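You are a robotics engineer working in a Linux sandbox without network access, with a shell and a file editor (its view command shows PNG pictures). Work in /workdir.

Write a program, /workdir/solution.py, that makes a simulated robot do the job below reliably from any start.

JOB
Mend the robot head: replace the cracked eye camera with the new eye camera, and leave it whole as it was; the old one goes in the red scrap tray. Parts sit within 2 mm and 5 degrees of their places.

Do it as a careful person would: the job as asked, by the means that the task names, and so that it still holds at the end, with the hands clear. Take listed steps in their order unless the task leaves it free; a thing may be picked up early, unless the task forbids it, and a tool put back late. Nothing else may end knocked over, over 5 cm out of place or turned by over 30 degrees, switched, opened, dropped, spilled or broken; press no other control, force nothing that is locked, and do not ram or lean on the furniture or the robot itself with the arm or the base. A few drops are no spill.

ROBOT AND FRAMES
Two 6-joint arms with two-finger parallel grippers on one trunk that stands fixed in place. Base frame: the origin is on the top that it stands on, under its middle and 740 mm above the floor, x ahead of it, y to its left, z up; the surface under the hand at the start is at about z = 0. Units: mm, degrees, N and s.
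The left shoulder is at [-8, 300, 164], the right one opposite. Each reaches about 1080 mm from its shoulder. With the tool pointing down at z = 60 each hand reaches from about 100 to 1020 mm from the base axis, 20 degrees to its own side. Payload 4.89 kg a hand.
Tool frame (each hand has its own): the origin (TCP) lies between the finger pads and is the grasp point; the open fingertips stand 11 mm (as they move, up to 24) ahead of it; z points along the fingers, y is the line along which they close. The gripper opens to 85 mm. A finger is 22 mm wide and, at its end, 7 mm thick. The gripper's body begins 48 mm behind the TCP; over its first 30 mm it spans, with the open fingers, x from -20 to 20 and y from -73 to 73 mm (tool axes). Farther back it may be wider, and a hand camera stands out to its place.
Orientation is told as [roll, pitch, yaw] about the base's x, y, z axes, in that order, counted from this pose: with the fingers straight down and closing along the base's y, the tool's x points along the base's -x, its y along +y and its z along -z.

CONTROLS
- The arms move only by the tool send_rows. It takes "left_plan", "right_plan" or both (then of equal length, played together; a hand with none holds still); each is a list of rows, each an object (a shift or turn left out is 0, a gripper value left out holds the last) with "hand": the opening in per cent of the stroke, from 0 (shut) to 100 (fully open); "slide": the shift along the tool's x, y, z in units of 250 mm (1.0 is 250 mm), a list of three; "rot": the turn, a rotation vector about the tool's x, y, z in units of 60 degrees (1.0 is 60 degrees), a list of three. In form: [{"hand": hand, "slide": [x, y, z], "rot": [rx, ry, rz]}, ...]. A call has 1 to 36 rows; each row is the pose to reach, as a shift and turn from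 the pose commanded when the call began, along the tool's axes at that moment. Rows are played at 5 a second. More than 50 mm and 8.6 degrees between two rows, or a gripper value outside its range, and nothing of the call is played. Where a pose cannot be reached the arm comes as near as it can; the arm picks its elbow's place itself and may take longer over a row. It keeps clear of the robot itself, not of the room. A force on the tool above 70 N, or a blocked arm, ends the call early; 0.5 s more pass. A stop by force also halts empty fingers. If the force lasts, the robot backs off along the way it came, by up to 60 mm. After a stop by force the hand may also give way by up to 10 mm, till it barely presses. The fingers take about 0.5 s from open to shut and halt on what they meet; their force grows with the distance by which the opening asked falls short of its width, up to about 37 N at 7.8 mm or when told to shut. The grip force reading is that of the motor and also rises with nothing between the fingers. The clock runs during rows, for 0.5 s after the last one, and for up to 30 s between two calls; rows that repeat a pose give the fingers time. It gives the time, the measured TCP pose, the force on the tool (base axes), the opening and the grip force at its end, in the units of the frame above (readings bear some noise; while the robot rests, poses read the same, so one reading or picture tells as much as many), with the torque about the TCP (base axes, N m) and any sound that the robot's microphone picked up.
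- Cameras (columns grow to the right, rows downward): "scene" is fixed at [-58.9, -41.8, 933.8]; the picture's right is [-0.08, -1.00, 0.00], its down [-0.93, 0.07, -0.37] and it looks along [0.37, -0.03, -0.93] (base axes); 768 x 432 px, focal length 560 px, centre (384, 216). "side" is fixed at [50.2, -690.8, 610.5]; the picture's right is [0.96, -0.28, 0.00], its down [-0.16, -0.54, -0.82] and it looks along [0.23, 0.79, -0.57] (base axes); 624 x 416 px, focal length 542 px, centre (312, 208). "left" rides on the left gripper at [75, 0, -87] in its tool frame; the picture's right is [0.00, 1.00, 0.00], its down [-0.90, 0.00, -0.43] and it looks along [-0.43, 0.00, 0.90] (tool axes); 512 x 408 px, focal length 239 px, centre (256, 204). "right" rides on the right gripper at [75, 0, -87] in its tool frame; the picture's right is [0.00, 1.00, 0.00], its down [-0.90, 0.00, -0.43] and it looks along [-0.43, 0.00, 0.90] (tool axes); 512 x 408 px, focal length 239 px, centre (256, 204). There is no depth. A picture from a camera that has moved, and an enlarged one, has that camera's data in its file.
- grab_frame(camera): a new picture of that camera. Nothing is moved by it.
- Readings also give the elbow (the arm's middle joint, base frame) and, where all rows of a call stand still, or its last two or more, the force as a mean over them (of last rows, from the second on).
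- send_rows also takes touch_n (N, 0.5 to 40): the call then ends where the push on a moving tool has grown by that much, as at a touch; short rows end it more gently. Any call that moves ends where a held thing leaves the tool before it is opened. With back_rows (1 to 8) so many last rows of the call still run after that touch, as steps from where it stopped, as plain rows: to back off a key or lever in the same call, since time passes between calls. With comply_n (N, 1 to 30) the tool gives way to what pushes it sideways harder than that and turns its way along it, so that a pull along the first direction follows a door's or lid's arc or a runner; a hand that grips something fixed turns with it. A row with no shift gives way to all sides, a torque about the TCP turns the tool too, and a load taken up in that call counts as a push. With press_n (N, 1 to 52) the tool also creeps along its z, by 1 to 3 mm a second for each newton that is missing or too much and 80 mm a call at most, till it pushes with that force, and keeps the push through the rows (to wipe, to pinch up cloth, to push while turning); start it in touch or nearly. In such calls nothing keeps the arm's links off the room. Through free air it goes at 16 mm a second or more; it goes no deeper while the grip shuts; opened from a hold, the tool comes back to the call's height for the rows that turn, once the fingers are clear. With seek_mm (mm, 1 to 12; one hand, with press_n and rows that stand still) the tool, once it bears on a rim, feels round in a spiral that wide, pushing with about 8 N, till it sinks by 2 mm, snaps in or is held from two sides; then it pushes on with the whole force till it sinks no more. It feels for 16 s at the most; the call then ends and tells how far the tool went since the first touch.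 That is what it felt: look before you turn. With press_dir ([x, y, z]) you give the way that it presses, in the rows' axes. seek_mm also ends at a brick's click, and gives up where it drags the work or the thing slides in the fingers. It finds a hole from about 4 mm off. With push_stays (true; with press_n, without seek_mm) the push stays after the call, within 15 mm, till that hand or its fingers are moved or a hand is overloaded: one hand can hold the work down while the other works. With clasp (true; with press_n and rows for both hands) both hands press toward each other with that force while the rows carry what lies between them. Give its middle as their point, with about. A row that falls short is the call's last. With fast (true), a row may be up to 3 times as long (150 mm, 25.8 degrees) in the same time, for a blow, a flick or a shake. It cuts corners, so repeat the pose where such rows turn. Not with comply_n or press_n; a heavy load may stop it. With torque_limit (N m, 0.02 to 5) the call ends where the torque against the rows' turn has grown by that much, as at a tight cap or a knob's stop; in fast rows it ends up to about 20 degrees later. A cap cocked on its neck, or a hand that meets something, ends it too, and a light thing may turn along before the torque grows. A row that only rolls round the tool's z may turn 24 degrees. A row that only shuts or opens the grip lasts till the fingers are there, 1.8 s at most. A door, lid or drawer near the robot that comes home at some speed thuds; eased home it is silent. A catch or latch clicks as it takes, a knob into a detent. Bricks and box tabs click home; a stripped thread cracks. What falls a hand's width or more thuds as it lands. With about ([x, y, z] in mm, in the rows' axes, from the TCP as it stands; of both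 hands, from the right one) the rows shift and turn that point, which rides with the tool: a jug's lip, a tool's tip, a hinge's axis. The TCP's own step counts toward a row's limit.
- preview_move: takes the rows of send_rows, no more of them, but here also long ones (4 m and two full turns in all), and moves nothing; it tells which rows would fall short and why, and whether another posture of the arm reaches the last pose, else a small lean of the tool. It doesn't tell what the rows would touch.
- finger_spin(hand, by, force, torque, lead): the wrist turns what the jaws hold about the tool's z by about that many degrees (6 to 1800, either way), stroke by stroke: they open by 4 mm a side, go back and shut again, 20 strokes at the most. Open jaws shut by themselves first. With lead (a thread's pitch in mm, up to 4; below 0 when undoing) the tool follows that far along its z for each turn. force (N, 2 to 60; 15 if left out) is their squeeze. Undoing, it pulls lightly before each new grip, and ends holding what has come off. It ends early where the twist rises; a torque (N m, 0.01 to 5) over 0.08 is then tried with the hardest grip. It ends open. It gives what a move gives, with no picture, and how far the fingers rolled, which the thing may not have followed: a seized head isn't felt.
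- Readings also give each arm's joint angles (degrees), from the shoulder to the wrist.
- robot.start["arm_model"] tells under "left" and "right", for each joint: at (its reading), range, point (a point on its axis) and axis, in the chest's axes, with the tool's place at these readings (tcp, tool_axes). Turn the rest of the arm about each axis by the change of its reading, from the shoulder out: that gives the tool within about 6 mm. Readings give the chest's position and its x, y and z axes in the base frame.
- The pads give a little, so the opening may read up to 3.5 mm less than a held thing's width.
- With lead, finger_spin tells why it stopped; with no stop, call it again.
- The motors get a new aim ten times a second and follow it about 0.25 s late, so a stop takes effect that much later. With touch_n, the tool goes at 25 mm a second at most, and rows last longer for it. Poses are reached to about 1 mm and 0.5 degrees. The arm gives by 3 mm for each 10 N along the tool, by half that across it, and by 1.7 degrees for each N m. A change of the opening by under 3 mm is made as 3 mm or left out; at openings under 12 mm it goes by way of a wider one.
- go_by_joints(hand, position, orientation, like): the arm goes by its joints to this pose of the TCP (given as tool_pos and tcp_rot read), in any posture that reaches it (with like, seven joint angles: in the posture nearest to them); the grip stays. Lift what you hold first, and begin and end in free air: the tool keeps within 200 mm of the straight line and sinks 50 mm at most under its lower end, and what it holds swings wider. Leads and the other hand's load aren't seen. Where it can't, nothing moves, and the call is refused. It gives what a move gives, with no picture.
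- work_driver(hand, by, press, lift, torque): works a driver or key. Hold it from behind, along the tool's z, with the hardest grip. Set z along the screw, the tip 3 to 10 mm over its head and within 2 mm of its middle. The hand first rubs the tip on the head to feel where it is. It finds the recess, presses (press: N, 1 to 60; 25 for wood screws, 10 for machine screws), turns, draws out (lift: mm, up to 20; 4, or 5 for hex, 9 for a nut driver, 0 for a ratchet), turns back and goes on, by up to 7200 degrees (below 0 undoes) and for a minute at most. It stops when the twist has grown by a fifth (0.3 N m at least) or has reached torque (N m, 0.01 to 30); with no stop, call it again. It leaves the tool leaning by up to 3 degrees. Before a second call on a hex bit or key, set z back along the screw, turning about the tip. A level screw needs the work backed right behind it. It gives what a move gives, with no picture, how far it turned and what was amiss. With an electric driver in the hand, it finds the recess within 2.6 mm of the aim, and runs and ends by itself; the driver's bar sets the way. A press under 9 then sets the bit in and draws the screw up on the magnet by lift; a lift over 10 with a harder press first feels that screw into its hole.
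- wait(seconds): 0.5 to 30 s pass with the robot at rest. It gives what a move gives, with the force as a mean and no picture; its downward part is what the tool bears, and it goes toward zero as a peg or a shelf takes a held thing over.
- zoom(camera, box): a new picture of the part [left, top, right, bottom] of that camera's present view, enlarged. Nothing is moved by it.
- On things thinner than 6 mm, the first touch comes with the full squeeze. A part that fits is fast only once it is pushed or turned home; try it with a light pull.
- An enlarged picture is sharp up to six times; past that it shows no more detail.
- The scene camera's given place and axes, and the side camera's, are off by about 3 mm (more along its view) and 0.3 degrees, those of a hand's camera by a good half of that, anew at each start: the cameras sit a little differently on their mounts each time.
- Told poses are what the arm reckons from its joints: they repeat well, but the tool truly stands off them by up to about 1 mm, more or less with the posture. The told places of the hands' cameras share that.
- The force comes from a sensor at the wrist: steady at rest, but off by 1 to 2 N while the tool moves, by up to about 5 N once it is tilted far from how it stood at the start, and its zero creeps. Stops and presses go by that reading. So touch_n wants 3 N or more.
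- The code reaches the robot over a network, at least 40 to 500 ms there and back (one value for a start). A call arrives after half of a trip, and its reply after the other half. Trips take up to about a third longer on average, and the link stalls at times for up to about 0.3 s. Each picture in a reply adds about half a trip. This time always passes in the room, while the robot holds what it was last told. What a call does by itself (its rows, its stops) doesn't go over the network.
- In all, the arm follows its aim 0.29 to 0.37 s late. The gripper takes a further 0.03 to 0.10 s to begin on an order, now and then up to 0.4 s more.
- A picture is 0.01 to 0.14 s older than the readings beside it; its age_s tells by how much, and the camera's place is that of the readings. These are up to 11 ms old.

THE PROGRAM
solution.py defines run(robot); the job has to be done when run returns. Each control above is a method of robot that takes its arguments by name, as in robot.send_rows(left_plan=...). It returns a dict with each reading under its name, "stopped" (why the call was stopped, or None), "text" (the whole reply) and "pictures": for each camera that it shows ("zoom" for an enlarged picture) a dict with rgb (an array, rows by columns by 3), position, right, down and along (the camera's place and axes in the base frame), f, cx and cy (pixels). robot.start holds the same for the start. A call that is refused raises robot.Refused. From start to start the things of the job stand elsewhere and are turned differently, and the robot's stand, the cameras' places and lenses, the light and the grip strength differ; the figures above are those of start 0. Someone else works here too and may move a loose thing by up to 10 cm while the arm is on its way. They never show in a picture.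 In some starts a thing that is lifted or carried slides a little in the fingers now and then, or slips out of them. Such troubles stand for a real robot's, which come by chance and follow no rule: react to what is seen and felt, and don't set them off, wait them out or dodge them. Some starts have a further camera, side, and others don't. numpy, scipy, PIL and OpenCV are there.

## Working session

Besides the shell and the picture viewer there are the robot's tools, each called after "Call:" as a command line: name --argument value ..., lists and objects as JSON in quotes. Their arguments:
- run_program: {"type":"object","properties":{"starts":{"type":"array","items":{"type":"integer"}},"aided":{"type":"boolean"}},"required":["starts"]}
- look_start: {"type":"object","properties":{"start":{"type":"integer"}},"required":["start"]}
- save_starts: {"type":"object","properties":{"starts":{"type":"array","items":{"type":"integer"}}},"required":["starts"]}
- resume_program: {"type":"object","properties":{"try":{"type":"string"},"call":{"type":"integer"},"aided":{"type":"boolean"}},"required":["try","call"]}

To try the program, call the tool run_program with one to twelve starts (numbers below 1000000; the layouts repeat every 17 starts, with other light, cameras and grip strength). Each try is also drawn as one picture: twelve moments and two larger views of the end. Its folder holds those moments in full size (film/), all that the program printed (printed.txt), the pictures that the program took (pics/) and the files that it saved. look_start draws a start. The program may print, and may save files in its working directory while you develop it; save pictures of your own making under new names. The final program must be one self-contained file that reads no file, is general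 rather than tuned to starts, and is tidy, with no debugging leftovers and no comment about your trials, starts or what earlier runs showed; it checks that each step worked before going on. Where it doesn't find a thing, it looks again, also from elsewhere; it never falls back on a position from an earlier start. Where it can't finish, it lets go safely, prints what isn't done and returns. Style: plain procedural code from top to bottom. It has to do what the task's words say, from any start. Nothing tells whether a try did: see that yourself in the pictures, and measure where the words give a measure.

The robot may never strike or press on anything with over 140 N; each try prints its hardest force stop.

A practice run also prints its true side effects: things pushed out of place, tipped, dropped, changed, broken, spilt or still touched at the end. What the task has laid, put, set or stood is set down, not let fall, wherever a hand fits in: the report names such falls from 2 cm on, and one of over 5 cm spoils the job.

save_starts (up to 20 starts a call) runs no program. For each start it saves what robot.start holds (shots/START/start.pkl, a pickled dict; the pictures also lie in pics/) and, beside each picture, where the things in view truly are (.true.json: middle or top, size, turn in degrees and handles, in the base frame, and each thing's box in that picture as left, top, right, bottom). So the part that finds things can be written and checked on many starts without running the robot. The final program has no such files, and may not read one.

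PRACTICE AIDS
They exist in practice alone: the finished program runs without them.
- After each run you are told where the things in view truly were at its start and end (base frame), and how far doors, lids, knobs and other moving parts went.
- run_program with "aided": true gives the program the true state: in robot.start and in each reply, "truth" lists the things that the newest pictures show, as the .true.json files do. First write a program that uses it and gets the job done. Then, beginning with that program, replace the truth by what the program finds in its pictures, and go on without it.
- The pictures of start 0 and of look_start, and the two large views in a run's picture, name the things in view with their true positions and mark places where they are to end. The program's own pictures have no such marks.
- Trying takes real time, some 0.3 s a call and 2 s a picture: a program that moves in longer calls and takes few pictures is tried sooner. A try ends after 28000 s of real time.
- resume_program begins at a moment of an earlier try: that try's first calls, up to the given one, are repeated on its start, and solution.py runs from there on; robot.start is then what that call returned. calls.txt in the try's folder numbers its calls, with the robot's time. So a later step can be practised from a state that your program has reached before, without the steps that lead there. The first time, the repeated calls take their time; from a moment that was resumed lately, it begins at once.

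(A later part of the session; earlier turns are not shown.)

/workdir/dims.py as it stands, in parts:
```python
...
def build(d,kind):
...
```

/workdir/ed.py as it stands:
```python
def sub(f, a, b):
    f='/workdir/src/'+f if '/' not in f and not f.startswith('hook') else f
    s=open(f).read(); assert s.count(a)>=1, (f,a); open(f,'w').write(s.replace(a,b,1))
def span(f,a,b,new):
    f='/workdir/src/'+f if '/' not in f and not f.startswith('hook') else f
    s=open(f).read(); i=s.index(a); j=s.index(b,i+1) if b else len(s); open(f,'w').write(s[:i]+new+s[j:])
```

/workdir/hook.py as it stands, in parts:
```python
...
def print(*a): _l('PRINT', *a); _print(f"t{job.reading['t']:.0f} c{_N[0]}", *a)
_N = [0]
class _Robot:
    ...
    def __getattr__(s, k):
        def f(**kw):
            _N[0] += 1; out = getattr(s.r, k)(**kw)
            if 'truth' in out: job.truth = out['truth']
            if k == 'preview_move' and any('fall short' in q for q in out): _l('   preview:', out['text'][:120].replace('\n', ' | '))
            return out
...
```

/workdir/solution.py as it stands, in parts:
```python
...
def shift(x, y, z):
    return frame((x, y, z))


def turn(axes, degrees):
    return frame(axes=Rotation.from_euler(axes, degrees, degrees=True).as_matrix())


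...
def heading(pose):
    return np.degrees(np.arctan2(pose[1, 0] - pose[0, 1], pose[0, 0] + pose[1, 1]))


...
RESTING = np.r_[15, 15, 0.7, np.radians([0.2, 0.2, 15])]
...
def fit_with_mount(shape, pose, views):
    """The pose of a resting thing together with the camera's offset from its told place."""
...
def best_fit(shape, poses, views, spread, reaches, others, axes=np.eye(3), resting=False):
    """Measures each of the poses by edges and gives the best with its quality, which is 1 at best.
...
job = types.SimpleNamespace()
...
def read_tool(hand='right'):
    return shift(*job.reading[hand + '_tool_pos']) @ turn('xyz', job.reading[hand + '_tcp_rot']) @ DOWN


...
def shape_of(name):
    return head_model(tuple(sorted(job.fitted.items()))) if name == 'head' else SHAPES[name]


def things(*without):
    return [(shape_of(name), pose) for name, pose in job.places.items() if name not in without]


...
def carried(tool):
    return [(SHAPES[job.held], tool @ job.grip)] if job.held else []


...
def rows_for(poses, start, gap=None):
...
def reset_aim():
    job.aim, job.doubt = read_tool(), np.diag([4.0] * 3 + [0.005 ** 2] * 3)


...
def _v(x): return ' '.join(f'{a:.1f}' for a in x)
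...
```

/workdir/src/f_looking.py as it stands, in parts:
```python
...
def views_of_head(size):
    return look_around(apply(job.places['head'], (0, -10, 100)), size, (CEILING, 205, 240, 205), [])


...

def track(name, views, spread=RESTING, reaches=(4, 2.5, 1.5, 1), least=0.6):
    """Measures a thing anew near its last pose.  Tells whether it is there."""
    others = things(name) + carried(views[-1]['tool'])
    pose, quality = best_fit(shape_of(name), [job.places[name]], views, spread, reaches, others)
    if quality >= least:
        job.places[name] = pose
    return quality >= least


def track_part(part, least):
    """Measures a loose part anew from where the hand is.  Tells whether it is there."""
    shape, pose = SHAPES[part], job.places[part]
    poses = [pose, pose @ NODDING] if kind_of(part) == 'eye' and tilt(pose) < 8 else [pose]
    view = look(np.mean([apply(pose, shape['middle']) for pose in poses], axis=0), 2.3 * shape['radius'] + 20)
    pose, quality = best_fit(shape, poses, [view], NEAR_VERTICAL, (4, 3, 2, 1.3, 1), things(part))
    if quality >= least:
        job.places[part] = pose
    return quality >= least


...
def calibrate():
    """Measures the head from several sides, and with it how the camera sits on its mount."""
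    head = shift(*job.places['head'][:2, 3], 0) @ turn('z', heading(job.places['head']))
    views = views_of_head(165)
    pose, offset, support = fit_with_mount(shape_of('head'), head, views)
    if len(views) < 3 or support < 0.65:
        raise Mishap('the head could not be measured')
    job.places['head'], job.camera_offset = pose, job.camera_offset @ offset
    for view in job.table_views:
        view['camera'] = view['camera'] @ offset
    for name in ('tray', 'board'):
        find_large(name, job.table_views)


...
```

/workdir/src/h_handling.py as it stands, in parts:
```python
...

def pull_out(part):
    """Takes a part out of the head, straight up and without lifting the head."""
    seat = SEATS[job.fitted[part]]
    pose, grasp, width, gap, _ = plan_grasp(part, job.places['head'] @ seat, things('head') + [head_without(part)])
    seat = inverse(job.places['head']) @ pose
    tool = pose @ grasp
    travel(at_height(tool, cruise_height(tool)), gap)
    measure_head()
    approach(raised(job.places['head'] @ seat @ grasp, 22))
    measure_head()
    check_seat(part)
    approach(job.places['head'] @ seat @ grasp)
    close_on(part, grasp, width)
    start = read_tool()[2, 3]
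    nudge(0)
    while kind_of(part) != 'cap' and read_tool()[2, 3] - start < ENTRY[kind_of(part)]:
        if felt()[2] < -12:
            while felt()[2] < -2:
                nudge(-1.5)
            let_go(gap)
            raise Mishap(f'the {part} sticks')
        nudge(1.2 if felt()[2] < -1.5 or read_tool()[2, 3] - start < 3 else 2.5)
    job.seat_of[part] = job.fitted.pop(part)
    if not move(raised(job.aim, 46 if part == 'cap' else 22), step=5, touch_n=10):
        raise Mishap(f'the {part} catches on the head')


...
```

```bash
cd /workdir && grep -v preview runs/017_start13/log.txt | grep -B3 -m1 "met something" | cut -c1-300; grep -c "hardest press" runs/017*/log.txt; cat > stat.py.txt <<'E'
E
rm stat.py.txt; cat > st.py <<'E'
import sys,re,glob
import numpy as np
# summary of fit qualities and insertion forces
for f in sorted(sum((glob.glob(f'/workdir/runs/{a}*/log.txt') for a in sys.argv[1:]),[])):
    L=open(f).read().splitlines(); out=[]; cur=None
    for l in L:
        m=re.search(r'\] > (\w+) ?(.*)',l)
        if m:
            if cur: out.append(cur)
            cur=dict(n=m[1]+' '+m[2],side=0,down=0,up=0,q=[]) if m[1] in('put_in','pull_out') else None
        elif cur:
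            m=re.search(r'play n\d+ C .* F (\S+) (\S+) (\S+)',l)
            if m:
                F=np.array([float(x) for x in m.groups()]); cur['side']=max(cur['side'],np.hypot(*F[:2])); cur['down']=max(cur['down'],F[2]); cur['up']=min(cur['up'],F[2])
            m=re.search(r'fit (.*) views .* q (\S+)',l)
            if m: cur['q'].append(float(m[2]))
    if cur: out.append(cur)
    print(f.split('/')[-2],' | '.join(f"{c['n'].replace('put_in ','+').replace('pull_out ','-')} s{c['side']:.0f} {c['down'] if 'put' in c['n'] else c['up']:.0f}N q{min(c['q'],default=0):.2f}" for c in out))
E
python3 st.py 015 017
```

```text
[72 c50]   fit new eye views [10] q 0.95 -> 227.2 -417.3 11.9 52.6 89.0 -57.7 moved 1.3 0.7
[74 c51]    play n2   to 243.8 -418.5 74.9 0.6 -14.2 159.6 err 0.0 0.1 -0.2 0.3d F -0.2 0.7 -0.9 T -0.09 0.01 0.06 gap 42.0/None 0.0N
[77 c52]    play n3  {'touch_n': 7} to 232.6 -414.9 28.4 0.6 -14.2 159.6 err 0.4 -0.3 2.9 0.3d F 0.1 0.9 -0.9 T -0.09 0.05 0.08 gap 42.0/None 0.0N right hand out of reach, approached as far as the arm can: row 2 (row 2: the arm would mee
[77 c52] PRINT Trouble: the hand met something on its way down.
runs/017_start0/log.txt:0
runs/017_start13/log.txt:0
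runs/017_start2/log.txt:0
runs/017_start4/log.txt:0
runs/017_start5/log.txt:0
runs/017_start8/log.txt:0
015_start0 
015_start1 -left ear s1 -7N q0.86 | -right ear s2 -6N q0.87 | -cap s1 -0N q0.86 | -cracked eye s3 -9N q0.82 | +new eye s1 14N q0.85 | +cap s3 6N q0.85 | +right ear s3 16N q0.88 | +left ear s3 16N q0.90
015_start14 -left ear s1 -6N q0.85 | -right ear s3 -6N q0.87 | -cap s1 -0N q0.87 | -cracked eye s2 -8N q0.83 | +new eye s3 12N q0.88 | +cap s2 6N q0.85 | +right ear s4 20N q0.83 | +left ear s3 18N q0.85
015_start16 -left ear s1 -5N q0.86 | -right ear s2 -5N q0.85 | -cap s1 -0N q0.78 | -cracked eye s2 -8N q0.80 | +new eye s3 13N q0.85 | +cap s1 5N q0.82 | +right ear s3 14N q0.79 | +left ear s3 17N q0.85
015_start7 -left ear s4 -6N q0.89 | -right ear s1 -6N q0.88 | -cap s1 0N q0.85 | -cracked eye s2 -9N q0.80 | +new eye s3 14N q0.86 | +cap s2 3N q0.83 | +right ear s3 21N q0.88 | +left ear s3 17N q0.88
015_start9 -left ear s1 -6N q0.88 | -right ear s2 -6N q0.86 | -cap s1 0N q0.87 | -cracked eye s1 -8N q0.81 | +new eye s2 14N q0.85 | +cap s2 6N q0.85 | +right ear s4 17N q0.87 | +left ear s3 19N q0.88
017_start0 -left ear s0 -0N q0.87 | -right ear s1 -6N q0.85 | -cap s1 0N q0.87 | -cracked eye s1 -8N q0.83 | +new eye s3 14N q0.88 | +cap s3 7N q0.86 | +right ear s3 19N q0.85 | +left ear s4 17N q0.85
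017_start13 -left ear s3 -6N q0.84 | -right ear s1 -6N q0.87 | -cap s0 0N q0.88 | -cracked eye s1 -8N q0.85 | +new eye s3 15N q0.85 | +cap s2 7N q0.85 | +right ear s3 16N q0.83 | +left ear s3 16N q0.85
017_start2 -left ear s1 -0N q0.86 | -right ear s1 -6N q0.88 | -cap s1 0N q0.87 | -cracked eye s3 -8N q0.82 | +new eye s3 14N q0.85 | +cap s2 6N q0.86 | +right ear s4 15N q0.89 | +left ear s3 16N q0.87
017_start4 -left ear s1 -5N q0.84 | -right ear s2 -6N q0.87 | -cap s1 0N q0.89 | -cracked eye s1 -8N q0.86 | +new eye s3 15N q0.85 | +cap s1 4N q0.86 | +right ear s3 21N q0.87 | +left ear s3 16N q0.87
017_start5 -left ear s1 -0N q0.87 | -right ear s2 -6N q0.85 | -cap s1 0N q0.86 | -cracked eye s2 -8N q0.83 | +new eye s3 13N q0.85 | +cap s1 4N q0.84 | +right ear s3 16N q0.86 | +left ear s4 17N q0.85
017_start8 -left ear s2 -6N q0.86 | -right ear s1 -5N q0.83 | -cap s1 -0N q0.88 | -cracked eye s4 -9N q0.84 | +new eye s3 14N q0.87 | +cap s1 6N q0.86 | +right ear s4 20N q0.83 | +left ear s5 20N q0.86
```

```bash
cd /workdir && grep -H -B2 "left the tool" runs/01[1-7]*/log.txt | grep play | sed 's/runs.//; s/.log.txt//; s/ F .*gap/ gap/' | cut -c1-215
```

```text
012_start3:[403 c247]    play n5   to 327.8 -433.2 190.9 0.0 0.1 50.2 err 0.0 0.1 -0.3 0.2d gap 0.0/None 24.4N right joints allow a turn about the tool's z of: [250.0, -90.0] stopped in row 5 (right hand): the held 
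013_start14-[223 c179]    play n6   to 342.2 -220.2 197.3 -0.6 -29.8 79.9 err -0.7 0.2 -0.0 0.1d gap 30.0/None 34.7N
013_start14:[225 c180]    play n17   to 350.9 -219.4 197.3 38.1 34.1 -11.3 err -5.1 -1.0 -0.3 64.2d gap 0.0/None 18.2N heard: thud stopped in row 8 (right hand): the held thing left the tool; the commanded pose is n
013_start14-[1033 c717]    play n6   to 338.5 -206.3 201.5 0.2 -0.4 10.0 err -0.2 0.1 -0.2 0.2d gap 24.0/None 34.7N
013_start14:[1037 c719]    play n5  {'touch_n': 7} to 338.9 -205.9 60.1 -0.0 0.4 10.1 err 0.1 -0.4 64.0 0.5d gap 0.0/None 26.4N heard: thud stopped in row 3 (right hand): the held thing left the tool; the commanded 
013_start14-[1351 c911]    play n6   to 355.5 -202.8 201.4 0.4 17.5 10.4 err -0.1 0.3 -0.2 0.3d gap 24.0/None 35.0N
013_start14:[1353 c912]    play n6   to 334.6 -206.8 201.4 -0.0 -14.8 10.1 err -0.3 0.3 -0.1 0.3d gap 0.0/None 26.2N heard: thud stopped in row 6 (right hand): the held thing left the tool; the commanded pose is now
013_start9-[142 c133]    play n2   to 264.4 -11.9 182.7 0.0 0.0 18.1 err 0.2 0.1 0.3 0.3d gap 30.0/None 35.7N
013_start9-[144 c134]    play n5   to 215.0 75.0 182.7 0.0 0.0 10.0 err 0.1 0.1 0.1 0.4d gap 30.0/None 36.2N
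013_start9:[150 c136]    play n5  {'touch_n': 7} to 215.0 75.0 62.3 0.0 0.0 10.0 err -0.3 0.4 9.9 0.4d gap 6.9/None 35.2N stopped in row 4 (right hand): the held thing left the tool; the commanded pose is now the
013_start9:[154 c137]    play n11 C {'touch_n': 15} to 214.7 75.4 170.3 0.4 0.1 10.1 err 0.2 -0.4 0.1 0.1d gap 0.0/None 22.6N heard: thud stopped in row 11 (right hand): the held thing left the tool; the commanded p
```

```bash
cd /workdir && for r in 015_start14 016_start4 017_start0; do grep -v preview runs/$r/log.txt | grep -B4 "slipped" | sed 's/ F .*gap/ gap/' | cut -c1-200; done; grep -h "grip " runs/017_start0/log.txt | cut -c1-80
```

```text
[79 c68] > set_down
[83 c70]    play n2  {'touch_n': 10} to 200.6 -352.1 90.0 0.2 30.5 68.9 err -0.0 0.0 -0.3 0.2d gap 30.0/None 35.2N
[86 c72]    play n3 C  to 211.4 -338.9 89.9 0.9 28.8 75.7 err 0.0 0.1 -0.1 0.2d gap 36.0/36.0 0.1N
[86 c72]    play n15  {'touch_n': 10} to 319.9 -211.4 90.0 -0.1 30.0 139.7 err -108.5 -127.4 -0.2 64.4d gap 36.0/None 0.1N
[86 c72] PRINT Trouble: the new eye slipped out of the fingers.
[57 c58] > set_down
[60 c60]    play n2  {'touch_n': 10} to 207.8 -298.3 92.1 -0.5 45.7 -34.0 err 0.1 0.1 0.1 0.2d gap 30.0/None 23.6N
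[65 c62]    play n3 C  to 254.3 -250.3 92.1 38.4 17.7 20.0 err 0.0 0.1 -0.1 0.2d gap 36.1/36.0 0.0N
[65 c62]    play n17  {'touch_n': 10} to 308.7 -193.7 92.1 30.6 -30.3 61.0 err -54.4 -56.5 -0.1 62.1d gap 36.1/None 0.0N
[65 c62] PRINT Trouble: the new eye slipped out of the fingers.
[115 c85] > set_down
[118 c87]    play n2  {'touch_n': 10} to 404.5 -140.0 67.3 -0.2 -40.1 -120.6 err 0.2 0.3 -0.2 0.1d gap 30.0/None 36.5N
[124 c89]    play n3 C  to 402.9 -140.9 66.9 -39.6 26.0 -2.0 err 0.0 0.0 0.0 0.0d gap 36.0/36.0 0.0N
[124 c89]    play n17  {'touch_n': 10} to 402.7 -141.3 67.3 -39.7 26.2 -1.9 err 0.2 0.4 -0.4 0.3d gap 36.0/None 0.0N
[124 c89] PRINT Trouble: the new eye slipped out of the fingers.
--
[208 c156]    play n4  {'touch_n': 10} to 392.3 -134.0 121.3 0.5 51.2 100.1 err 0.0 0.0 0.2 0.1d gap 30.0/None 37.0N
[213 c157]    play n17  {'touch_n': 10} to 389.0 -59.8 121.3 -41.7 -13.9 -16.2 err 0.3 0.4 -0.5 0.4d gap 30.0/None 36.7N
[217 c159]    play n3 C  to 387.0 -12.1 121.7 0.1 -39.7 -99.9 err -0.1 0.0 0.0 0.0d gap 36.0/36.0 0.0N
[217 c159]    play n12  {'touch_n': 10} to 386.9 -11.8 121.3 0.1 -39.6 -100.1 err -0.0 -0.3 0.4 0.2d gap 36.0/None 0.0N
[217 c159] PRINT Trouble: the new eye slipped out of the fingers.
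[62 c54]   grip 21.9 -6.0 8.7 -0.1 -70.1 -179.9
[82 c62]   grip 23.3 -5.7 7.9 0.6 -71.6 179.6
[115 c80]   grip 14.8 -5.7 12.9 0.1 49.0 0.6
[169 c127]   grip 15.6 -5.6 -0.1 113.2 -89.8 67.2
[175 c134]   grip 15.4 -5.6 -0.0 100.6 -89.7 80.0
[204 c151]   grip 13.3 -5.9 16.9 0.1 -39.6 179.9
[264 c199]   grip 15.9 -5.9 10.6 0.0 55.5 0.1
[279 c221]   grip 15.8 -5.9 10.5 0.1 55.3 0.3
[326 c255]   grip -0.1 -0.3 25.2 -0.3 0.6 89.8
[365 c287]   grip -0.0 0.3 25.5 -0.2 0.7 89.8
[399 c312]   grip 0.0 -13.9 64.2 0.0 -3.5 87.8
[440 c347]   grip 0.1 -0.3 16.1 0.0 2.0 90.0
[472 c365]   grip 0.0 -0.1 15.4 -0.0 0.7 90.0
[482 c371]   grip 0.1 -0.0 15.4 0.0 0.8 90.0
[485 c374]   grip 0.1 -0.1 15.4 0.0 0.9 90.0
[518 c401]   grip 0.1 -12.7 63.6 0.0 0.3 89.8
[523 c406]   grip 0.1 -12.7 63.5 0.1 0.3 89.9
[556 c428]   grip -0.4 -0.1 25.2 -1.2 0.2 90.1
[561 c433]   grip -0.1 -0.0 29.5 -0.5 0.1 89.9
[563 c436]   grip -0.0 -0.1 29.5 -0.3 0.0 89.8
[605 c469]   grip -0.1 -0.4 24.8 -0.5 -0.4 89.9
[610 c474]   grip -0.1 -0.4 24.8 -0.6 -0.4 89.8
[612 c477]   grip -0.0 -0.4 26.7 -0.3 -0.3 89.8
```

```bash
cd /workdir && cat build.py && python3 - <<'E'
from ed import *
span('f_looking.py','def track(','def track_part','''def upright(pose):
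    return shift(*pose[:2, 3], 0) @ turn('z', heading(pose))


def track(name, views, spread=RESTING, reaches=(4, 2.5, 1.5, 1), least=0.6):
    """Measures a large thing anew near its last pose.  Tells whether it is there."""
    others = things(name) + carried(views[-1]['tool'])
    pose, quality = best_fit(shape_of(name), [upright(job.places[name])], views, spread, reaches, others)
    if quality >= least:
        job.places[name] = pose
    return quality >= least


''')
sub('f_looking.py','''    head = shift(*job.places['head'][:2, 3], 0) @ turn('z', heading(job.places['head']))
    views = views_of_head(165)
    pose, offset, support = fit_with_mount(shape_of('head'), head, views)
''','''    views = views_of_head(165)
    pose, offset, support = fit_with_mount(shape_of('head'), upright(job.places['head']), views)
''')
E
cat > drop.py <<'E'


# ======== development only: drops parts at random moments to exercise the recovery
_HAZARD = HAZARD_DICT
_MAX = MAX_DROPS
_D = dict(dice=None, n={})
def _play2(poses, gap=None, free=True, _f=play, **o):
    if _D['dice'] is None: _D['dice'] = np.random.default_rng(SEED + int(abs(sum(job.robot.start['right_tool_pos'])) * 10) + int(job.robot.start['pictures']['right']['rgb'].sum()) % 1000)
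    if job.held and free and sum(_D['n'].values()) < _MAX and _D['n'].get(job.held, 0) < 2:
        hits = np.flatnonzero(_D['dice'].random(len(poses)) < _HAZARD.get(job.held, 0))
        if len(hits):
            k = int(hits[0]); part = poses[:k + 1] + [poses[min(k + 1, len(poses) - 1)]] * 3
            rows = rows_for(part, job.aim)
            for r in rows[k:]: r['hand'] = (job.width + 8) / 0.85
            job.reading = job.robot.send_rows(right_plan=rows, **o); reset_aim(); _D['n'][job.held] = _D['n'].get(job.held, 0) + 1
            print('DROP', job.held, _v(read_tool()[:3, 3]))
            return _f([job.aim] * 3, 0, False)
    return _f(poses, gap, free, **o)
play = _play2
E
cat > mkdrop.sh <<'E'
#!/bin/bash
# mkdrop.sh "hazard dict" max seed
sed "s/HAZARD_DICT/$1/; s/MAX_DROPS/$2/; s/SEED/$3/" drop.py > drop_cfg.py && python3 build.py drop_cfg.py
E
chmod +x mkdrop.sh; ./mkdrop.sh "{'left ear': .02, 'right ear': .02, 'cap': .035, 'cracked eye': .035}" 4 1; tail -22 solution.py | head -8
```

```text
import glob,sys
s=''.join(open(f).read() for f in sorted(glob.glob('/workdir/src/*.py')))
if 'final' not in sys.argv: s+=open('/workdir/hook.py').read()
for f in sys.argv[1:]:
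    if f.endswith('.py'): s+=open(f).read()
open('/workdir/solution.py','w').write(s); compile(s,'solution.py','exec'); print(len(s.splitlines()),'lines')
1731 lines
    finally: _pk.dump(_VIEWS, open('views.pkl', 'wb')); _print(f'calls {_N[0]} views {len(_VIEWS)} real {_tm.time() - _T0:.0f}s')

STEPS = [(w, globals()[f.__name__], *p) for w, f, *p in STEPS]


# ======== development only: drops parts at random moments to exercise the recovery
_HAZARD = {'left ear': .02, 'right ear': .02, 'cap': .035, 'cracked eye': .035}
_MAX = 4
```

```bash
cd /workdir && python3 - <<'E'
from ed import *
sub('hook.py',"            _N[0] += 1; out =","            if _N[0] > 1100: raise RuntimeError('too long')\n            _N[0] += 1; out =")
E
./mkdrop.sh "{'left ear': .02, 'right ear': .02, 'cap': .035, 'cracked eye': .035}" 4 1
```

```text
1732 lines
```

Call:
run_program --starts '[3,6,10,11,12,15]' --aided true

```text
start 3: the program ran to its end; ended at 566 s after 433 calls; force stops 0; side effects: none; picture: runs/018_start3/film.png
truly, at the start (base frame, mm): robot head middle [248.0, -67.0, 56.0], turned -45.0 degrees; skull cap middle [265.0, -51.0, 101.0], turned -45.0 degrees; eye camera middle [226.0, -60.0, 89.0], turned -45.0 degrees; eye camera middle [203.0, -220.0, 15.0], turned -163.0 degrees; pointed ear middle [257.0, -12.0, 127.0], turned -45.0 degrees; pointed ear middle [304.0, -58.0, 127.0], turned -45.0 degrees; cracked eye camera middle [256.0, -89.0, 89.0], turned -45.0 degrees; head scrap top [244.0, 135.0, 4.0], turned -94.0 degrees; red scrap tray middle [244.0, 135.0, 14.0], turned -94.0 degrees; spare eye board middle [283.0, -244.0, 14.0], turned -89.0 degrees; head leaflet middle [587.0, -121.0, 133.0], turned -78.0 degrees
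truly, at the end (base frame, mm): robot head middle [249.0, -67.0, 56.0], turned -45.0 degrees; skull cap middle [264.0, -51.0, 101.0], turned -45.0 degrees; eye camera middle [226.0, -60.0, 89.0], turned -45.0 degrees; eye camera middle [405.0, -165.0, 12.0], turned -180.0 degrees; pointed ear middle [385.0, 144.0, 27.0], turned -40.0 degrees; pointed ear middle [365.0, 35.0, 27.0], turned -120.0 degrees; cracked eye camera middle [256.0, -89.0, 89.0], turned -45.0 degrees; head scrap top [244.0, 135.0, 4.0], turned -94.0 degrees; spare eye board middle [283.0, -244.0, 14.0], turned -89.0 degrees; red scrap tray middle [244.0, 135.0, 14.0], turned -94.0 degrees; head leaflet middle [587.0, -121.0, 133.0], turned -78.0 degrees
t277 c202 DROP cap 256.4 -58.8 189.4
t281 c204 Trouble: the cap slipped out of the fingers.
t315 c235 Trouble: the head is not to be seen.
t355 c267 Trouble: the head is not to be seen.
t394 c299 Trouble: the head is not to be seen.
t434 c331 Trouble: the head is not to be seen.
t474 c363 Trouble: the head is not to be seen.
t513 c395 Trouble: the head is not to be seen.
t553 c427 Trouble: the head is not to be seen.
t553 c427 Not done: take the cap off; find out which eye is cracked; put the cracked eye in the tray; plug the new eye in; put the cap on; put the right ear on; put the left ear on.
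calls 433 views 87 real 673s

start 6: the program ran to its end; ended at 600 s after 468 calls; force stops 0; side effects: none; picture: runs/018_start6/film.png
truly, at the start (base frame, mm): robot head middle [212.0, 7.0, 56.0], turned -151.0 degrees; skull cap middle [223.0, -13.0, 101.0], turned -151.0 degrees; eye camera middle [225.0, 27.0, 89.0], turned -151.0 degrees; eye camera middle [194.0, -224.0, 23.0], turned -41.0 degrees; pointed ear middle [262.0, -16.0, 127.0], turned -151.0 degrees; pointed ear middle [205.0, -48.0, 127.0], turned -151.0 degrees; cracked eye camera middle [188.0, 7.0, 89.0], turned -151.0 degrees; head scrap top [222.0, 225.0, 4.0], turned -83.0 degrees; head leaflet middle [541.0, -76.0, 133.0], turned -87.0 degrees; purple motor card middle [482.0, 265.0, 635.0], turned -90.0 degrees; purple motor card middle [482.0, 209.0, 635.0], turned -90.0 degrees; purple motor card middle [482.0, 321.0, 635.0], turned -90.0 degrees; purple motor card middle [482.0, 153.0, 635.0], turned -90.0 degrees; motor card board middle [540.0, 240.0, 614.0], turned -90.0 degrees; spare eye board middle [221.0, -250.0, 14.0], turned -93.0 degrees; red scrap tray middle [222.0, 225.0, 14.0], turned -83.0 degrees
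truly, at the end (base frame, mm): robot head middle [212.0, 7.0, 56.0], turned -151.0 degrees; skull cap middle [223.0, -13.0, 101.0], turned -151.0 degrees; eye camera middle [225.0, 27.0, 89.0], turned -151.0 degrees; eye camera middle [188.0, 7.0, 89.0], turned -151.0 degrees; pointed ear middle [262.0, -16.0, 127.0], turned -152.0 degrees; pointed ear middle [205.0, -48.0, 127.0], turned -151.0 degrees; cracked eye camera middle [222.0, 225.0, 16.0], turned 152.0 degrees; head scrap top [222.0, 225.0, 4.0], turned -83.0 degrees; spare eye board middle [221.0, -250.0, 14.0], turned -93.0 degrees; red scrap tray middle [222.0, 225.0, 14.0], turned -83.0 degrees; head leaflet middle [541.0, -76.0, 133.0], turned -87.0 degrees; motor card board middle [540.0, 240.0, 614.0], turned -90.0 degrees; purple motor card middle [482.0, 321.0, 635.0], turned -90.0 degrees; purple motor card middle [482.0, 265.0, 635.0], turned -90.0 degrees; orange clamp bar middle [548.0, 240.0, 623.0], turned -90.0 degrees; purple motor card middle [482.0, 209.0, 635.0], turned -90.0 degrees
t280 c221 Trouble: the arm cannot get there.
t332 c280 DROP cracked eye 215.3 164.0 160.4
t336 c282 Trouble: the cracked eye slipped out of the fingers.
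t592 c463 The head is mended and the cracked eye is in the tray.
calls 468 views 87 real 791s

start 10: the program ran to its end; ended at 935 s after 777 calls; force stops 0; side effects: head eye cracked was dropped, not set down; picture: runs/018_start10/film.png
truly, at the start (base frame, mm): robot head middle [288.0, -108.0, 56.0], turned -142.0 degrees; skull cap middle [302.0, -126.0, 101.0], turned -142.0 degrees; eye camera middle [297.0, -86.0, 89.0], turned -142.0 degrees; eye camera middle [188.0, -321.0, 23.0], turned -90.0 degrees; pointed ear middle [341.0, -123.0, 127.0], turned -142.0 degrees; pointed ear middle [289.0, -164.0, 127.0], turned -142.0 degrees; cracked eye camera middle [264.0, -112.0, 89.0], turned -142.0 degrees; head scrap top [181.0, 149.0, 4.0], turned -94.0 degrees; head leaflet middle [530.0, -68.0, 133.0], turned -97.0 degrees; spare eye board middle [224.0, -322.0, 14.0], turned -97.0 degrees; red scrap tray middle [181.0, 149.0, 14.0], turned -94.0 degrees; motor card board middle [540.0, 140.0, 614.0], turned -90.0 degrees; purple motor card middle [482.0, 109.0, 635.0], turned -90.0 degrees; purple motor card middle [482.0, 165.0, 635.0], turned -90.0 degrees; purple motor card middle [482.0, 221.0, 635.0], turned -90.0 degrees
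truly, at the end (base frame, mm): robot head middle [288.0, -108.0, 56.0], turned -142.0 degrees; skull cap middle [302.0, -126.0, 101.0], turned -142.0 degrees; eye camera middle [297.0, -86.0, 89.0], turned -142.0 degrees; eye camera middle [264.0, -112.0, 89.0], turned -142.0 degrees; pointed ear middle [341.0, -123.0, 127.0], turned -142.0 degrees; pointed ear middle [289.0, -164.0, 127.0], turned -142.0 degrees; cracked eye camera middle [185.0, 141.0, 16.0], turned -157.0 degrees; head scrap top [181.0, 149.0, 4.0], turned -94.0 degrees; spare eye board middle [224.0, -322.0, 14.0], turned -97.0 degrees; head leaflet middle [530.0, -68.0, 133.0], turned -97.0 degrees; purple motor card middle [482.0, 221.0, 635.0], turned -90.0 degrees; red scrap tray middle [181.0, 149.0, 14.0], turned -94.0 degrees; motor card board middle [540.0, 140.0, 614.0], turned -90.0 degrees; purple motor card middle [482.0, 165.0, 635.0], turned -90.0 degrees; purple motor card middle [482.0, 109.0, 635.0], turned -90.0 degrees
t175 c137 DROP left ear 144.8 -155.2 72.8
t179 c139 Trouble: the left ear slipped out of the fingers.
t250 c194 Trouble: the right ear slipped out of the fingers.
t357 c274 DROP cracked eye 184.8 122.1 101.0
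t361 c276 Trouble: the cracked eye slipped out of the fingers.
t446 c360 Trouble: the cracked eye is not to be seen.
t533 c444 Trouble: the cracked eye is not to be seen.
t621 c528 Trouble: the cracked eye is not to be seen.
t708 c612 Trouble: the fingers cannot get at the cracked eye.
t928 c772 The head is mended and the cracked eye is in the tray.
calls 777 views 165 real 1171s

start 11: the program ran to its end; ended at 962 s after 845 calls; force stops 0; side effects: none; picture: runs/018_start11/film.png
truly, at the start (base frame, mm): robot head middle [315.0, -79.0, 56.0], turned -109.0 degrees; skull cap middle [337.0, -87.0, 101.0], turned -109.0 degrees; eye camera middle [311.0, -56.0, 89.0], turned -109.0 degrees; eye camera middle [314.0, -265.0, 23.0], turned 108.0 degrees; pointed ear middle [368.0, -62.0, 127.0], turned -109.0 degrees; pointed ear middle [347.0, -125.0, 127.0], turned -109.0 degrees; cracked eye camera middle [298.0, -95.0, 89.0], turned -109.0 degrees; head scrap top [266.0, 153.0, 4.0], turned -58.0 degrees; head leaflet middle [572.0, -47.0, 133.0], turned -88.0 degrees; red scrap tray middle [266.0, 153.0, 14.0], turned -58.0 degrees; spare eye board middle [299.0, -316.0, 14.0], turned -89.0 degrees
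truly, at the end (base frame, mm): robot head middle [315.0, -79.0, 56.0], turned -109.0 degrees; skull cap middle [337.0, -87.0, 101.0], turned -109.0 degrees; eye camera middle [311.0, -56.0, 89.0], turned -109.0 degrees; eye camera middle [165.0, -144.0, 16.0], turned -40.0 degrees; pointed ear middle [368.0, -63.0, 128.0], turned -110.0 degrees; pointed ear middle [394.0, 46.0, 27.0], turned -100.0 degrees; cracked eye camera middle [298.0, -95.0, 89.0], turned -109.0 degrees; head scrap top [266.0, 153.0, 4.0], turned -58.0 degrees; spare eye board middle [299.0, -316.0, 14.0], turned -89.0 degrees; red scrap tray middle [266.0, 153.0, 14.0], turned -58.0 degrees; head leaflet middle [572.0, -47.0, 133.0], turned -88.0 degrees
t195 c143 DROP right ear 370.0 -63.3 160.1
t198 c145 Trouble: the right ear slipped out of the fingers.
t286 c229 Trouble: the right ear is not to be seen.
t392 c327 Trouble: the right ear is not to be seen.
t503 c427 Trouble: the right ear is not to be seen.
t609 c525 Trouble: the right ear is not to be seen.
t717 c625 Trouble: the right ear is not to be seen.
t840 c739 Trouble: the right ear is not to be seen.
t948 c837 Trouble: the right ear is not to be seen.
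t948 c837 Not done: take the right ear off; take the cap off; find out which eye is cracked; put the cracked eye in the tray; plug the new eye in; put the cap on; put the right ear on; put the left ear on.
calls 845 views 190 real 1172s

start 12: the program ran to its end; ended at 720 s after 561 calls; force stops 0; side effects: head eye cracked was dropped, not set down; picture: runs/018_start12/film.png
truly, at the start (base frame, mm): robot head middle [216.0, 10.0, 56.0], turned -159.0 degrees; skull cap middle [225.0, -11.0, 101.0], turned -159.0 degrees; eye camera middle [232.0, 28.0, 89.0], turned -159.0 degrees; eye camera middle [142.0, -232.0, 23.0], turned 170.0 degrees; pointed ear middle [264.0, -20.0, 127.0], turned -159.0 degrees; pointed ear middle [202.0, -44.0, 127.0], turned -159.0 degrees; cracked eye camera middle [193.0, 13.0, 89.0], turned -159.0 degrees; head scrap top [176.0, 208.0, 4.0], turned -70.0 degrees; head leaflet middle [481.0, 108.0, 133.0], turned -86.0 degrees; spare eye board middle [184.0, -213.0, 14.0], turned -82.0 degrees; motor card board middle [490.0, 240.0, 614.0], turned -90.0 degrees; red scrap tray middle [176.0, 208.0, 14.0], turned -70.0 degrees; purple motor card middle [432.0, 209.0, 635.0], turned -90.0 degrees; purple motor card middle [432.0, 265.0, 635.0], turned -90.0 degrees; leg controller chassis middle [490.0, 0.0, 645.0], turned 0.0 degrees; purple motor card middle [432.0, 321.0, 635.0], turned -90.0 degrees
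truly, at the end (base frame, mm): robot head middle [216.0, 10.0, 56.0], turned -159.0 degrees; skull cap middle [436.0, -285.0, 29.0], turned -120.0 degrees; eye camera middle [232.0, 28.0, 89.0], turned -159.0 degrees; eye camera middle [385.0, -342.0, 12.0], turned 179.0 degrees; pointed ear middle [315.0, 106.0, 27.0], turned -160.0 degrees; pointed ear middle [325.0, -94.0, 6.0], turned 23.0 degrees; cracked eye camera middle [118.0, 95.0, 15.0], turned -157.0 degrees; head scrap top [176.0, 208.0, 4.0], turned -70.0 degrees; head leaflet middle [481.0, 108.0, 133.0], turned -86.0 degrees; spare eye board middle [184.0, -213.0, 14.0], turned -82.0 degrees; motor card board middle [490.0, 240.0, 614.0], turned -90.0 degrees; purple motor card middle [432.0, 321.0, 635.0], turned -90.0 degrees; red scrap tray middle [176.0, 208.0, 14.0], turned -70.0 degrees; purple motor card middle [432.0, 265.0, 635.0], turned -90.0 degrees; purple motor card middle [432.0, 209.0, 635.0], turned -90.0 degrees; fuse and relay board middle [490.0, -240.0, 614.0], turned -90.0 degrees
t273 c199 DROP cap 343.6 -160.0 189.6
t276 c201 Trouble: the cap slipped out of the fingers.
t311 c230 DROP cap 327.1 -71.7 149.7
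t315 c232 Trouble: the cap slipped out of the fingers.
t365 c266 Trouble: the hand met something on its way down.
t397 c289 Trouble: the hand met something on its way down.
t428 c313 Trouble: the hand met something on its way down.
t494 c365 DROP cracked eye 194.9 6.6 138.6
t498 c367 Trouble: the cracked eye slipped out of the fingers.
t524 c394 Trouble: the fingers cannot get at the cracked eye.
t554 c421 Trouble: the fingers cannot get at the cracked eye.
t586 c448 Trouble: the fingers cannot get at the cracked eye.
t616 c475 Trouble: the fingers cannot get at the cracked eye.
t647 c502 Trouble: the fingers cannot get at the cracked eye.
t678 c529 Trouble: the fingers cannot get at the cracked eye.
t709 c556 Trouble: the fingers cannot get at the cracked eye.
t709 c556 Not done: put the cracked eye in the tray; plug the new eye in; put the cap on; put the right ear on; put the left ear on.
calls 561 views 110 real 899s

start 15: the program ran to its end; ended at 556 s after 623 calls; force stops 0; side effects: none; picture: runs/018_start15/film.png
truly, at the start (base frame, mm): robot head middle [186.0, -117.0, 56.0], turned -127.0 degrees; skull cap middle [205.0, -130.0, 101.0], turned -127.0 degrees; eye camera middle [190.0, -93.0, 89.0], turned -127.0 degrees; eye camera middle [252.0, -285.0, 23.0], turned 91.0 degrees; pointed ear middle [242.0, -117.0, 127.0], turned -127.0 degrees; pointed ear middle [202.0, -170.0, 127.0], turned -127.0 degrees; cracked eye camera middle [165.0, -127.0, 89.0], turned -127.0 degrees; head scrap top [194.0, 163.0, 4.0], turned -84.0 degrees; head leaflet middle [530.0, -73.0, 133.0], turned -77.0 degrees; red scrap tray middle [194.0, 163.0, 14.0], turned -84.0 degrees; spare eye board middle [239.0, -336.0, 14.0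], turned -98.0 degrees
truly, at the end (base frame, mm): robot head middle [186.0, -117.0, 56.0], turned -127.0 degrees; skull cap middle [205.0, -130.0, 101.0], turned -127.0 degrees; eye camera middle [190.0, -93.0, 89.0], turned -127.0 degrees; eye camera middle [335.0, -209.0, 12.0], turned 67.0 degrees; pointed ear middle [242.0, -117.0, 127.0], turned -127.0 degrees; pointed ear middle [202.0, -170.0, 128.0], turned -127.0 degrees; cracked eye camera middle [165.0, -127.0, 89.0], turned -127.0 degrees; head scrap top [194.0, 163.0, 4.0], turned -84.0 degrees; spare eye board middle [239.0, -336.0, 14.0], turned -98.0 degrees; head leaflet middle [530.0, -73.0, 133.0], turned -77.0 degrees; red scrap tray middle [194.0, 163.0, 14.0], turned -84.0 degrees
t112 c99 DROP left ear 202.1 -170.8 203.6
t115 c101 Trouble: the left ear slipped out of the fingers.
t185 c185 Trouble: the left ear is not to be seen.
t249 c258 Trouble: the left ear is not to be seen.
t309 c330 Trouble: the left ear is not to be seen.
t370 c402 Trouble: the left ear is not to be seen.
t431 c474 Trouble: the left ear is not to be seen.
t490 c546 Trouble: the left ear is not to be seen.
t550 c618 Trouble: the left ear is not to be seen.
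t550 c618 Not done: take the left ear off; take the right ear off; take the cap off; find out which eye is cracked; put the cracked eye in the tray; plug the new eye in; put the cap on; put the right ear on; put the left ear on.
calls 623 views 140 real 731s
```

```bash
cd /workdir && f(){ grep -v '   play' runs/$1/log.txt | grep -v preview | grep -v "fit \(tray\|board\|leaflet\)" | grep -A$3 -m1 "$2" | cut -c1-165; }; f 018_start11 DROP 22; echo; f 018_start15 DROP 24; echo; f 018_start10 "DROP cracked" 26; grep -B6 -A14 "cannot get at" runs/018_start10/log.txt | grep -v "preview\|   play" | cut -c1-150
```

```text
[195 c143] PRINT DROP right ear 370.0 -63.3 160.1
[198 c145] PRINT Trouble: the right ear slipped out of the fingers.
[198 c145] > recover
[201 c148] > survey
[210 c160]   fit head views [29, 30, 31] q 0.77 -> 339.1 -87.5 -0.7 0.5 0.1 -108.8 moved 1.0 0.6
[210 c160] > locate right ear
[210 c160]   stray ['373.1 -59.0 123.7 s0.54', '465.0 -35.0 12.3 s0.27']
[210 c160] > examine right ear
[224 c172]   fit head views [32, 33, 34] q 0.65 -> 337.9 -87.4 0.1 0.0 0.0 -109.1 moved 1.2 0.2
[224 c172]   fit left ear views [32, 33, 34] q 0.49 -> 383.0 -70.0 92.9 81.3 -29.3 -110.4 moved 10.3 36.8
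[224 c172]   fit left ear views [32, 33, 34] q 0.09 -> 382.9 -69.5 92.6 79.9 -30.8 -106.2 moved 0.6 3.9
[241 c188]   stray ['373.1 -59.0 123.7 s0.56']
[241 c188] > survey
[251 c200]   fit head views [39, 40, 41] q 0.75 -> 339.3 -87.5 -0.8 0.6 0.1 -108.9 moved 0.8 0.6
[272 c217]   fit head views [39, 40, 41, 42, 43, 44, 45] q 0.75 -> 338.2 -87.2 -0.7 0.2 0.1 -108.9 moved 1.3 0.2
[272 c217]   stray ['372.8 -59.0 123.6 s0.33', '125.0 -595.0 12.3 s0.21', '287.9 -58.0 22.9 s0.15', '515.0 -255.0 12.3 s0.14']
[272 c217] > examine right ear
[286 c229]   fit left ear views [46, 47, 48] q 0.24 -> 130.2 -625.2 10.9 70.6 -62.7 -29.3 moved 6.4 13.9
[286 c229]   fit left ear views [46, 47, 48] q 0.12 -> 132.1 -625.4 11.0 22.8 7.6 38.1 moved 1.9 86.9
[286 c229] PRINT Trouble: the right ear is not to be seen.
[286 c229] > recover
[294 c234] > survey
[304 c246]   fit head views [49, 50, 51] q 0.73 -> 339.3 -87.6 -0.8 0.6 0.1 -108.9 moved 1.4 0.6

[112 c99] PRINT DROP left ear 202.1 -170.8 203.6
[115 c101] PRINT Trouble: the left ear slipped out of the fingers.
[115 c101] > recover
[118 c104] > survey
[124 c116]   fit head views [18, 19, 20] q 0.80 -> 204.7 -129.9 -0.5 -0.1 0.0 -126.7 moved 0.7 0.1
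[124 c116] > locate left ear
[124 c116]   stray ['206.2 -171.2 123.5 s0.32']
[124 c116] > examine left ear
[135 c128]   fit head views [21, 22, 23] q 0.86 -> 204.5 -130.0 0.5 -0.1 0.1 -126.8 moved 0.5 0.2
[135 c128]   fit left ear views [21, 22, 23] q 0.88 -> 202.4 -170.1 113.9 -0.3 -0.0 -126.9 moved 27.2 177.4
[135 c128]   fit left ear views [21, 22, 23] q 0.54 -> 202.4 -170.1 113.9 -0.3 -0.0 -126.9 moved 0.0 0.0
[149 c144]   stray ['205.9 -168.0 124.6 s0.54']
[149 c144] > survey
[156 c156]   fit head views [28, 29, 30] q 0.82 -> 204.6 -129.6 -0.5 -0.1 0.0 -126.8 moved 0.7 0.1
[174 c173]   fit head views [28, 29, 30, 31, 32, 33, 34] q 0.83 -> 204.7 -129.7 -0.1 -0.1 0.1 -126.8 moved 0.2 0.1
[174 c173]   stray ['206.0 -167.6 124.1 s0.36', '535.0 -285.0 12.3 s0.16']
[174 c173] > examine left ear
[185 c185]   fit left ear views [35, 36, 37] q 0.22 -> 560.5 -256.9 12.6 -9.4 49.8 -163.8 moved 3.3 9.1
[185 c185]   fit left ear views [35, 36, 37] q -0.10 -> 560.2 -257.1 14.1 -169.8 -47.3 17.1 moved 1.6 177.4
[185 c185] PRINT Trouble: the left ear is not to be seen.
[185 c185] > recover
[189 c188] > survey
[198 c200]   fit head views [38, 39, 40] q 0.82 -> 204.8 -129.7 -0.9 -0.0 0.1 -126.8 moved 0.9 0.1
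[198 c200] > locate left ear
[198 c200]   stray ['206.0 -171.1 123.1 s0.43']

[357 c274] PRINT DROP cracked eye 184.8 122.1 101.0
[361 c276] PRINT Trouble: the cracked eye slipped out of the fingers.
[361 c276] > recover
[365 c279] > survey
[374 c291]   fit head views [49, 50, 51] q 0.74 -> 301.9 -126.8 0.6 0.3 -0.3 -142.0 moved 1.5 0.5
[374 c291]   fit cap views [49, 50, 51] q 0.62 -> 434.3 -486.8 -1.0 0.3 0.0 -139.4 moved 1.8 0.6
[374 c291] > locate cracked eye
[374 c291]   stray ['188.6 148.7 13.1 s0.54', '415.0 -435.0 10.9 s0.30', '375.0 -465.0 10.9 s0.21', '445.0 -415.0 10.9 s0.09']
[374 c291] > examine cracked eye
[386 c303]   fit cracked eye views [52, 53, 54] q 0.64 -> 181.7 145.3 13.0 60.8 70.0 -166.2 moved 6.5 5.6
[386 c303]   fit cracked eye views [52, 53, 54] q 0.57 -> 181.7 145.3 11.8 63.7 71.1 -162.2 moved 1.3 1.9
[404 c319]   stray []
[404 c319] > survey
[413 c331]   fit head views [59, 60, 61] q 0.75 -> 302.1 -126.5 -0.1 0.4 -0.1 -142.0 moved 0.4 0.4
[434 c348]   fit head views [59, 60, 61, 62, 63, 64, 65] q 0.76 -> 302.2 -126.4 -0.0 0.7 0.0 -142.2 moved 0.2 0.7
[434 c348]   fit cap views [59, 60, 61, 62, 63, 64, 65] q 0.68 -> 434.0 -485.9 -0.3 0.3 0.2 -139.7 moved 0.9 0.5
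[434 c348]   stray ['188.2 148.8 14.7 s0.58', '415.0 -435.0 10.9 s0.18', '416.6 -520.7 50.7 s0.12', '385.0 -455.0 10.9 s0.11']
[434 c348] > examine cracked eye
[446 c360]   fit cracked eye views [66, 67, 68] q 0.46 -> 416.8 -460.0 18.6 -74.9 13.7 131.9 moved 5.4 94.6
[446 c360]   fit cracked eye views [66, 67, 68] q -0.05 -> 418.9 -460.5 18.4 -104.8 -13.5 -47.1 moved 2.2 179.0
[446 c360] PRINT Trouble: the cracked eye is not to be seen.
[446 c360] > recover
[452 c363] > survey
[462 c375]   fit head views [69, 70, 71] q 0.74 -> 301.8 -126.8 0.3 0.3 -0.3 -142.0 moved 0.6 0.5
[462 c375]   fit cap views [69, 70, 71] q 0.65 -> 433.8 -486.5 -0.6 0.2 0.1 -139.8 moved 0.9 0.2
[462 c375] > locate cracked eye
[462 c375]   stray ['187.2 148.9 13.5 s0.55', '415.0 -435.0 10.9 s0.25', '385.0 -455.0 10.9 s0.16', '268.4 -59.2 22.2 s0.13']
[708 c612]   fit head views [126, 127, 128] q 0.75 -> 302.6 -127.5 0.1 0.0 0.0 -142.0 moved 1.1 0.2
[708 c612]   fit cracked eye views [126, 127, 128] q 0.77 -> 270.3 -76.2 26.7 -132.1 35.3 54.9 moved 6.4 12.8
[708 c612]   fit cracked eye views [126, 127, 128] q 0.83 -> 270.9 -76.7 28.6 -141.9 -30.1 0.5 moved 2.1 83.2
[708 c612] > pick_up cracked eye
[708 c612] PRINT Trouble: the fingers cannot get at the cracked eye.
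[708 c612] > recover
[715 c615] > survey
[728 c628]   fit head views [129, 130, 131] q 0.75 -> 301.7 -126.6 0.1 0.3 -0.2 -142.1 moved 1.3 0.4
[728 c628]   fit tray views [129, 130, 131] q 0.70 -> 181.0 150.4 -2.0 0.4 -0.1 86.6 moved 2.4 1.4
[728 c628]   fit board views [129, 130, 131] q 0.83 -> 222.9 -322.3 -1.6 -0.1 0.0 -97.5 moved 1.7 0.1
[728 c628]   fit leaflet views [129, 130, 131] q 0.81 -> 536.2 -68.1 -3.1 0.4 0.4 -96.7 moved 6.0 0.5
[728 c628]   fit cap views [129, 130, 131] q 0.63 -> 434.1 -486.9 -1.2 0.3 0.1 -139.5 moved 1.6 0.4
[728 c628] > locate cracked eye
```

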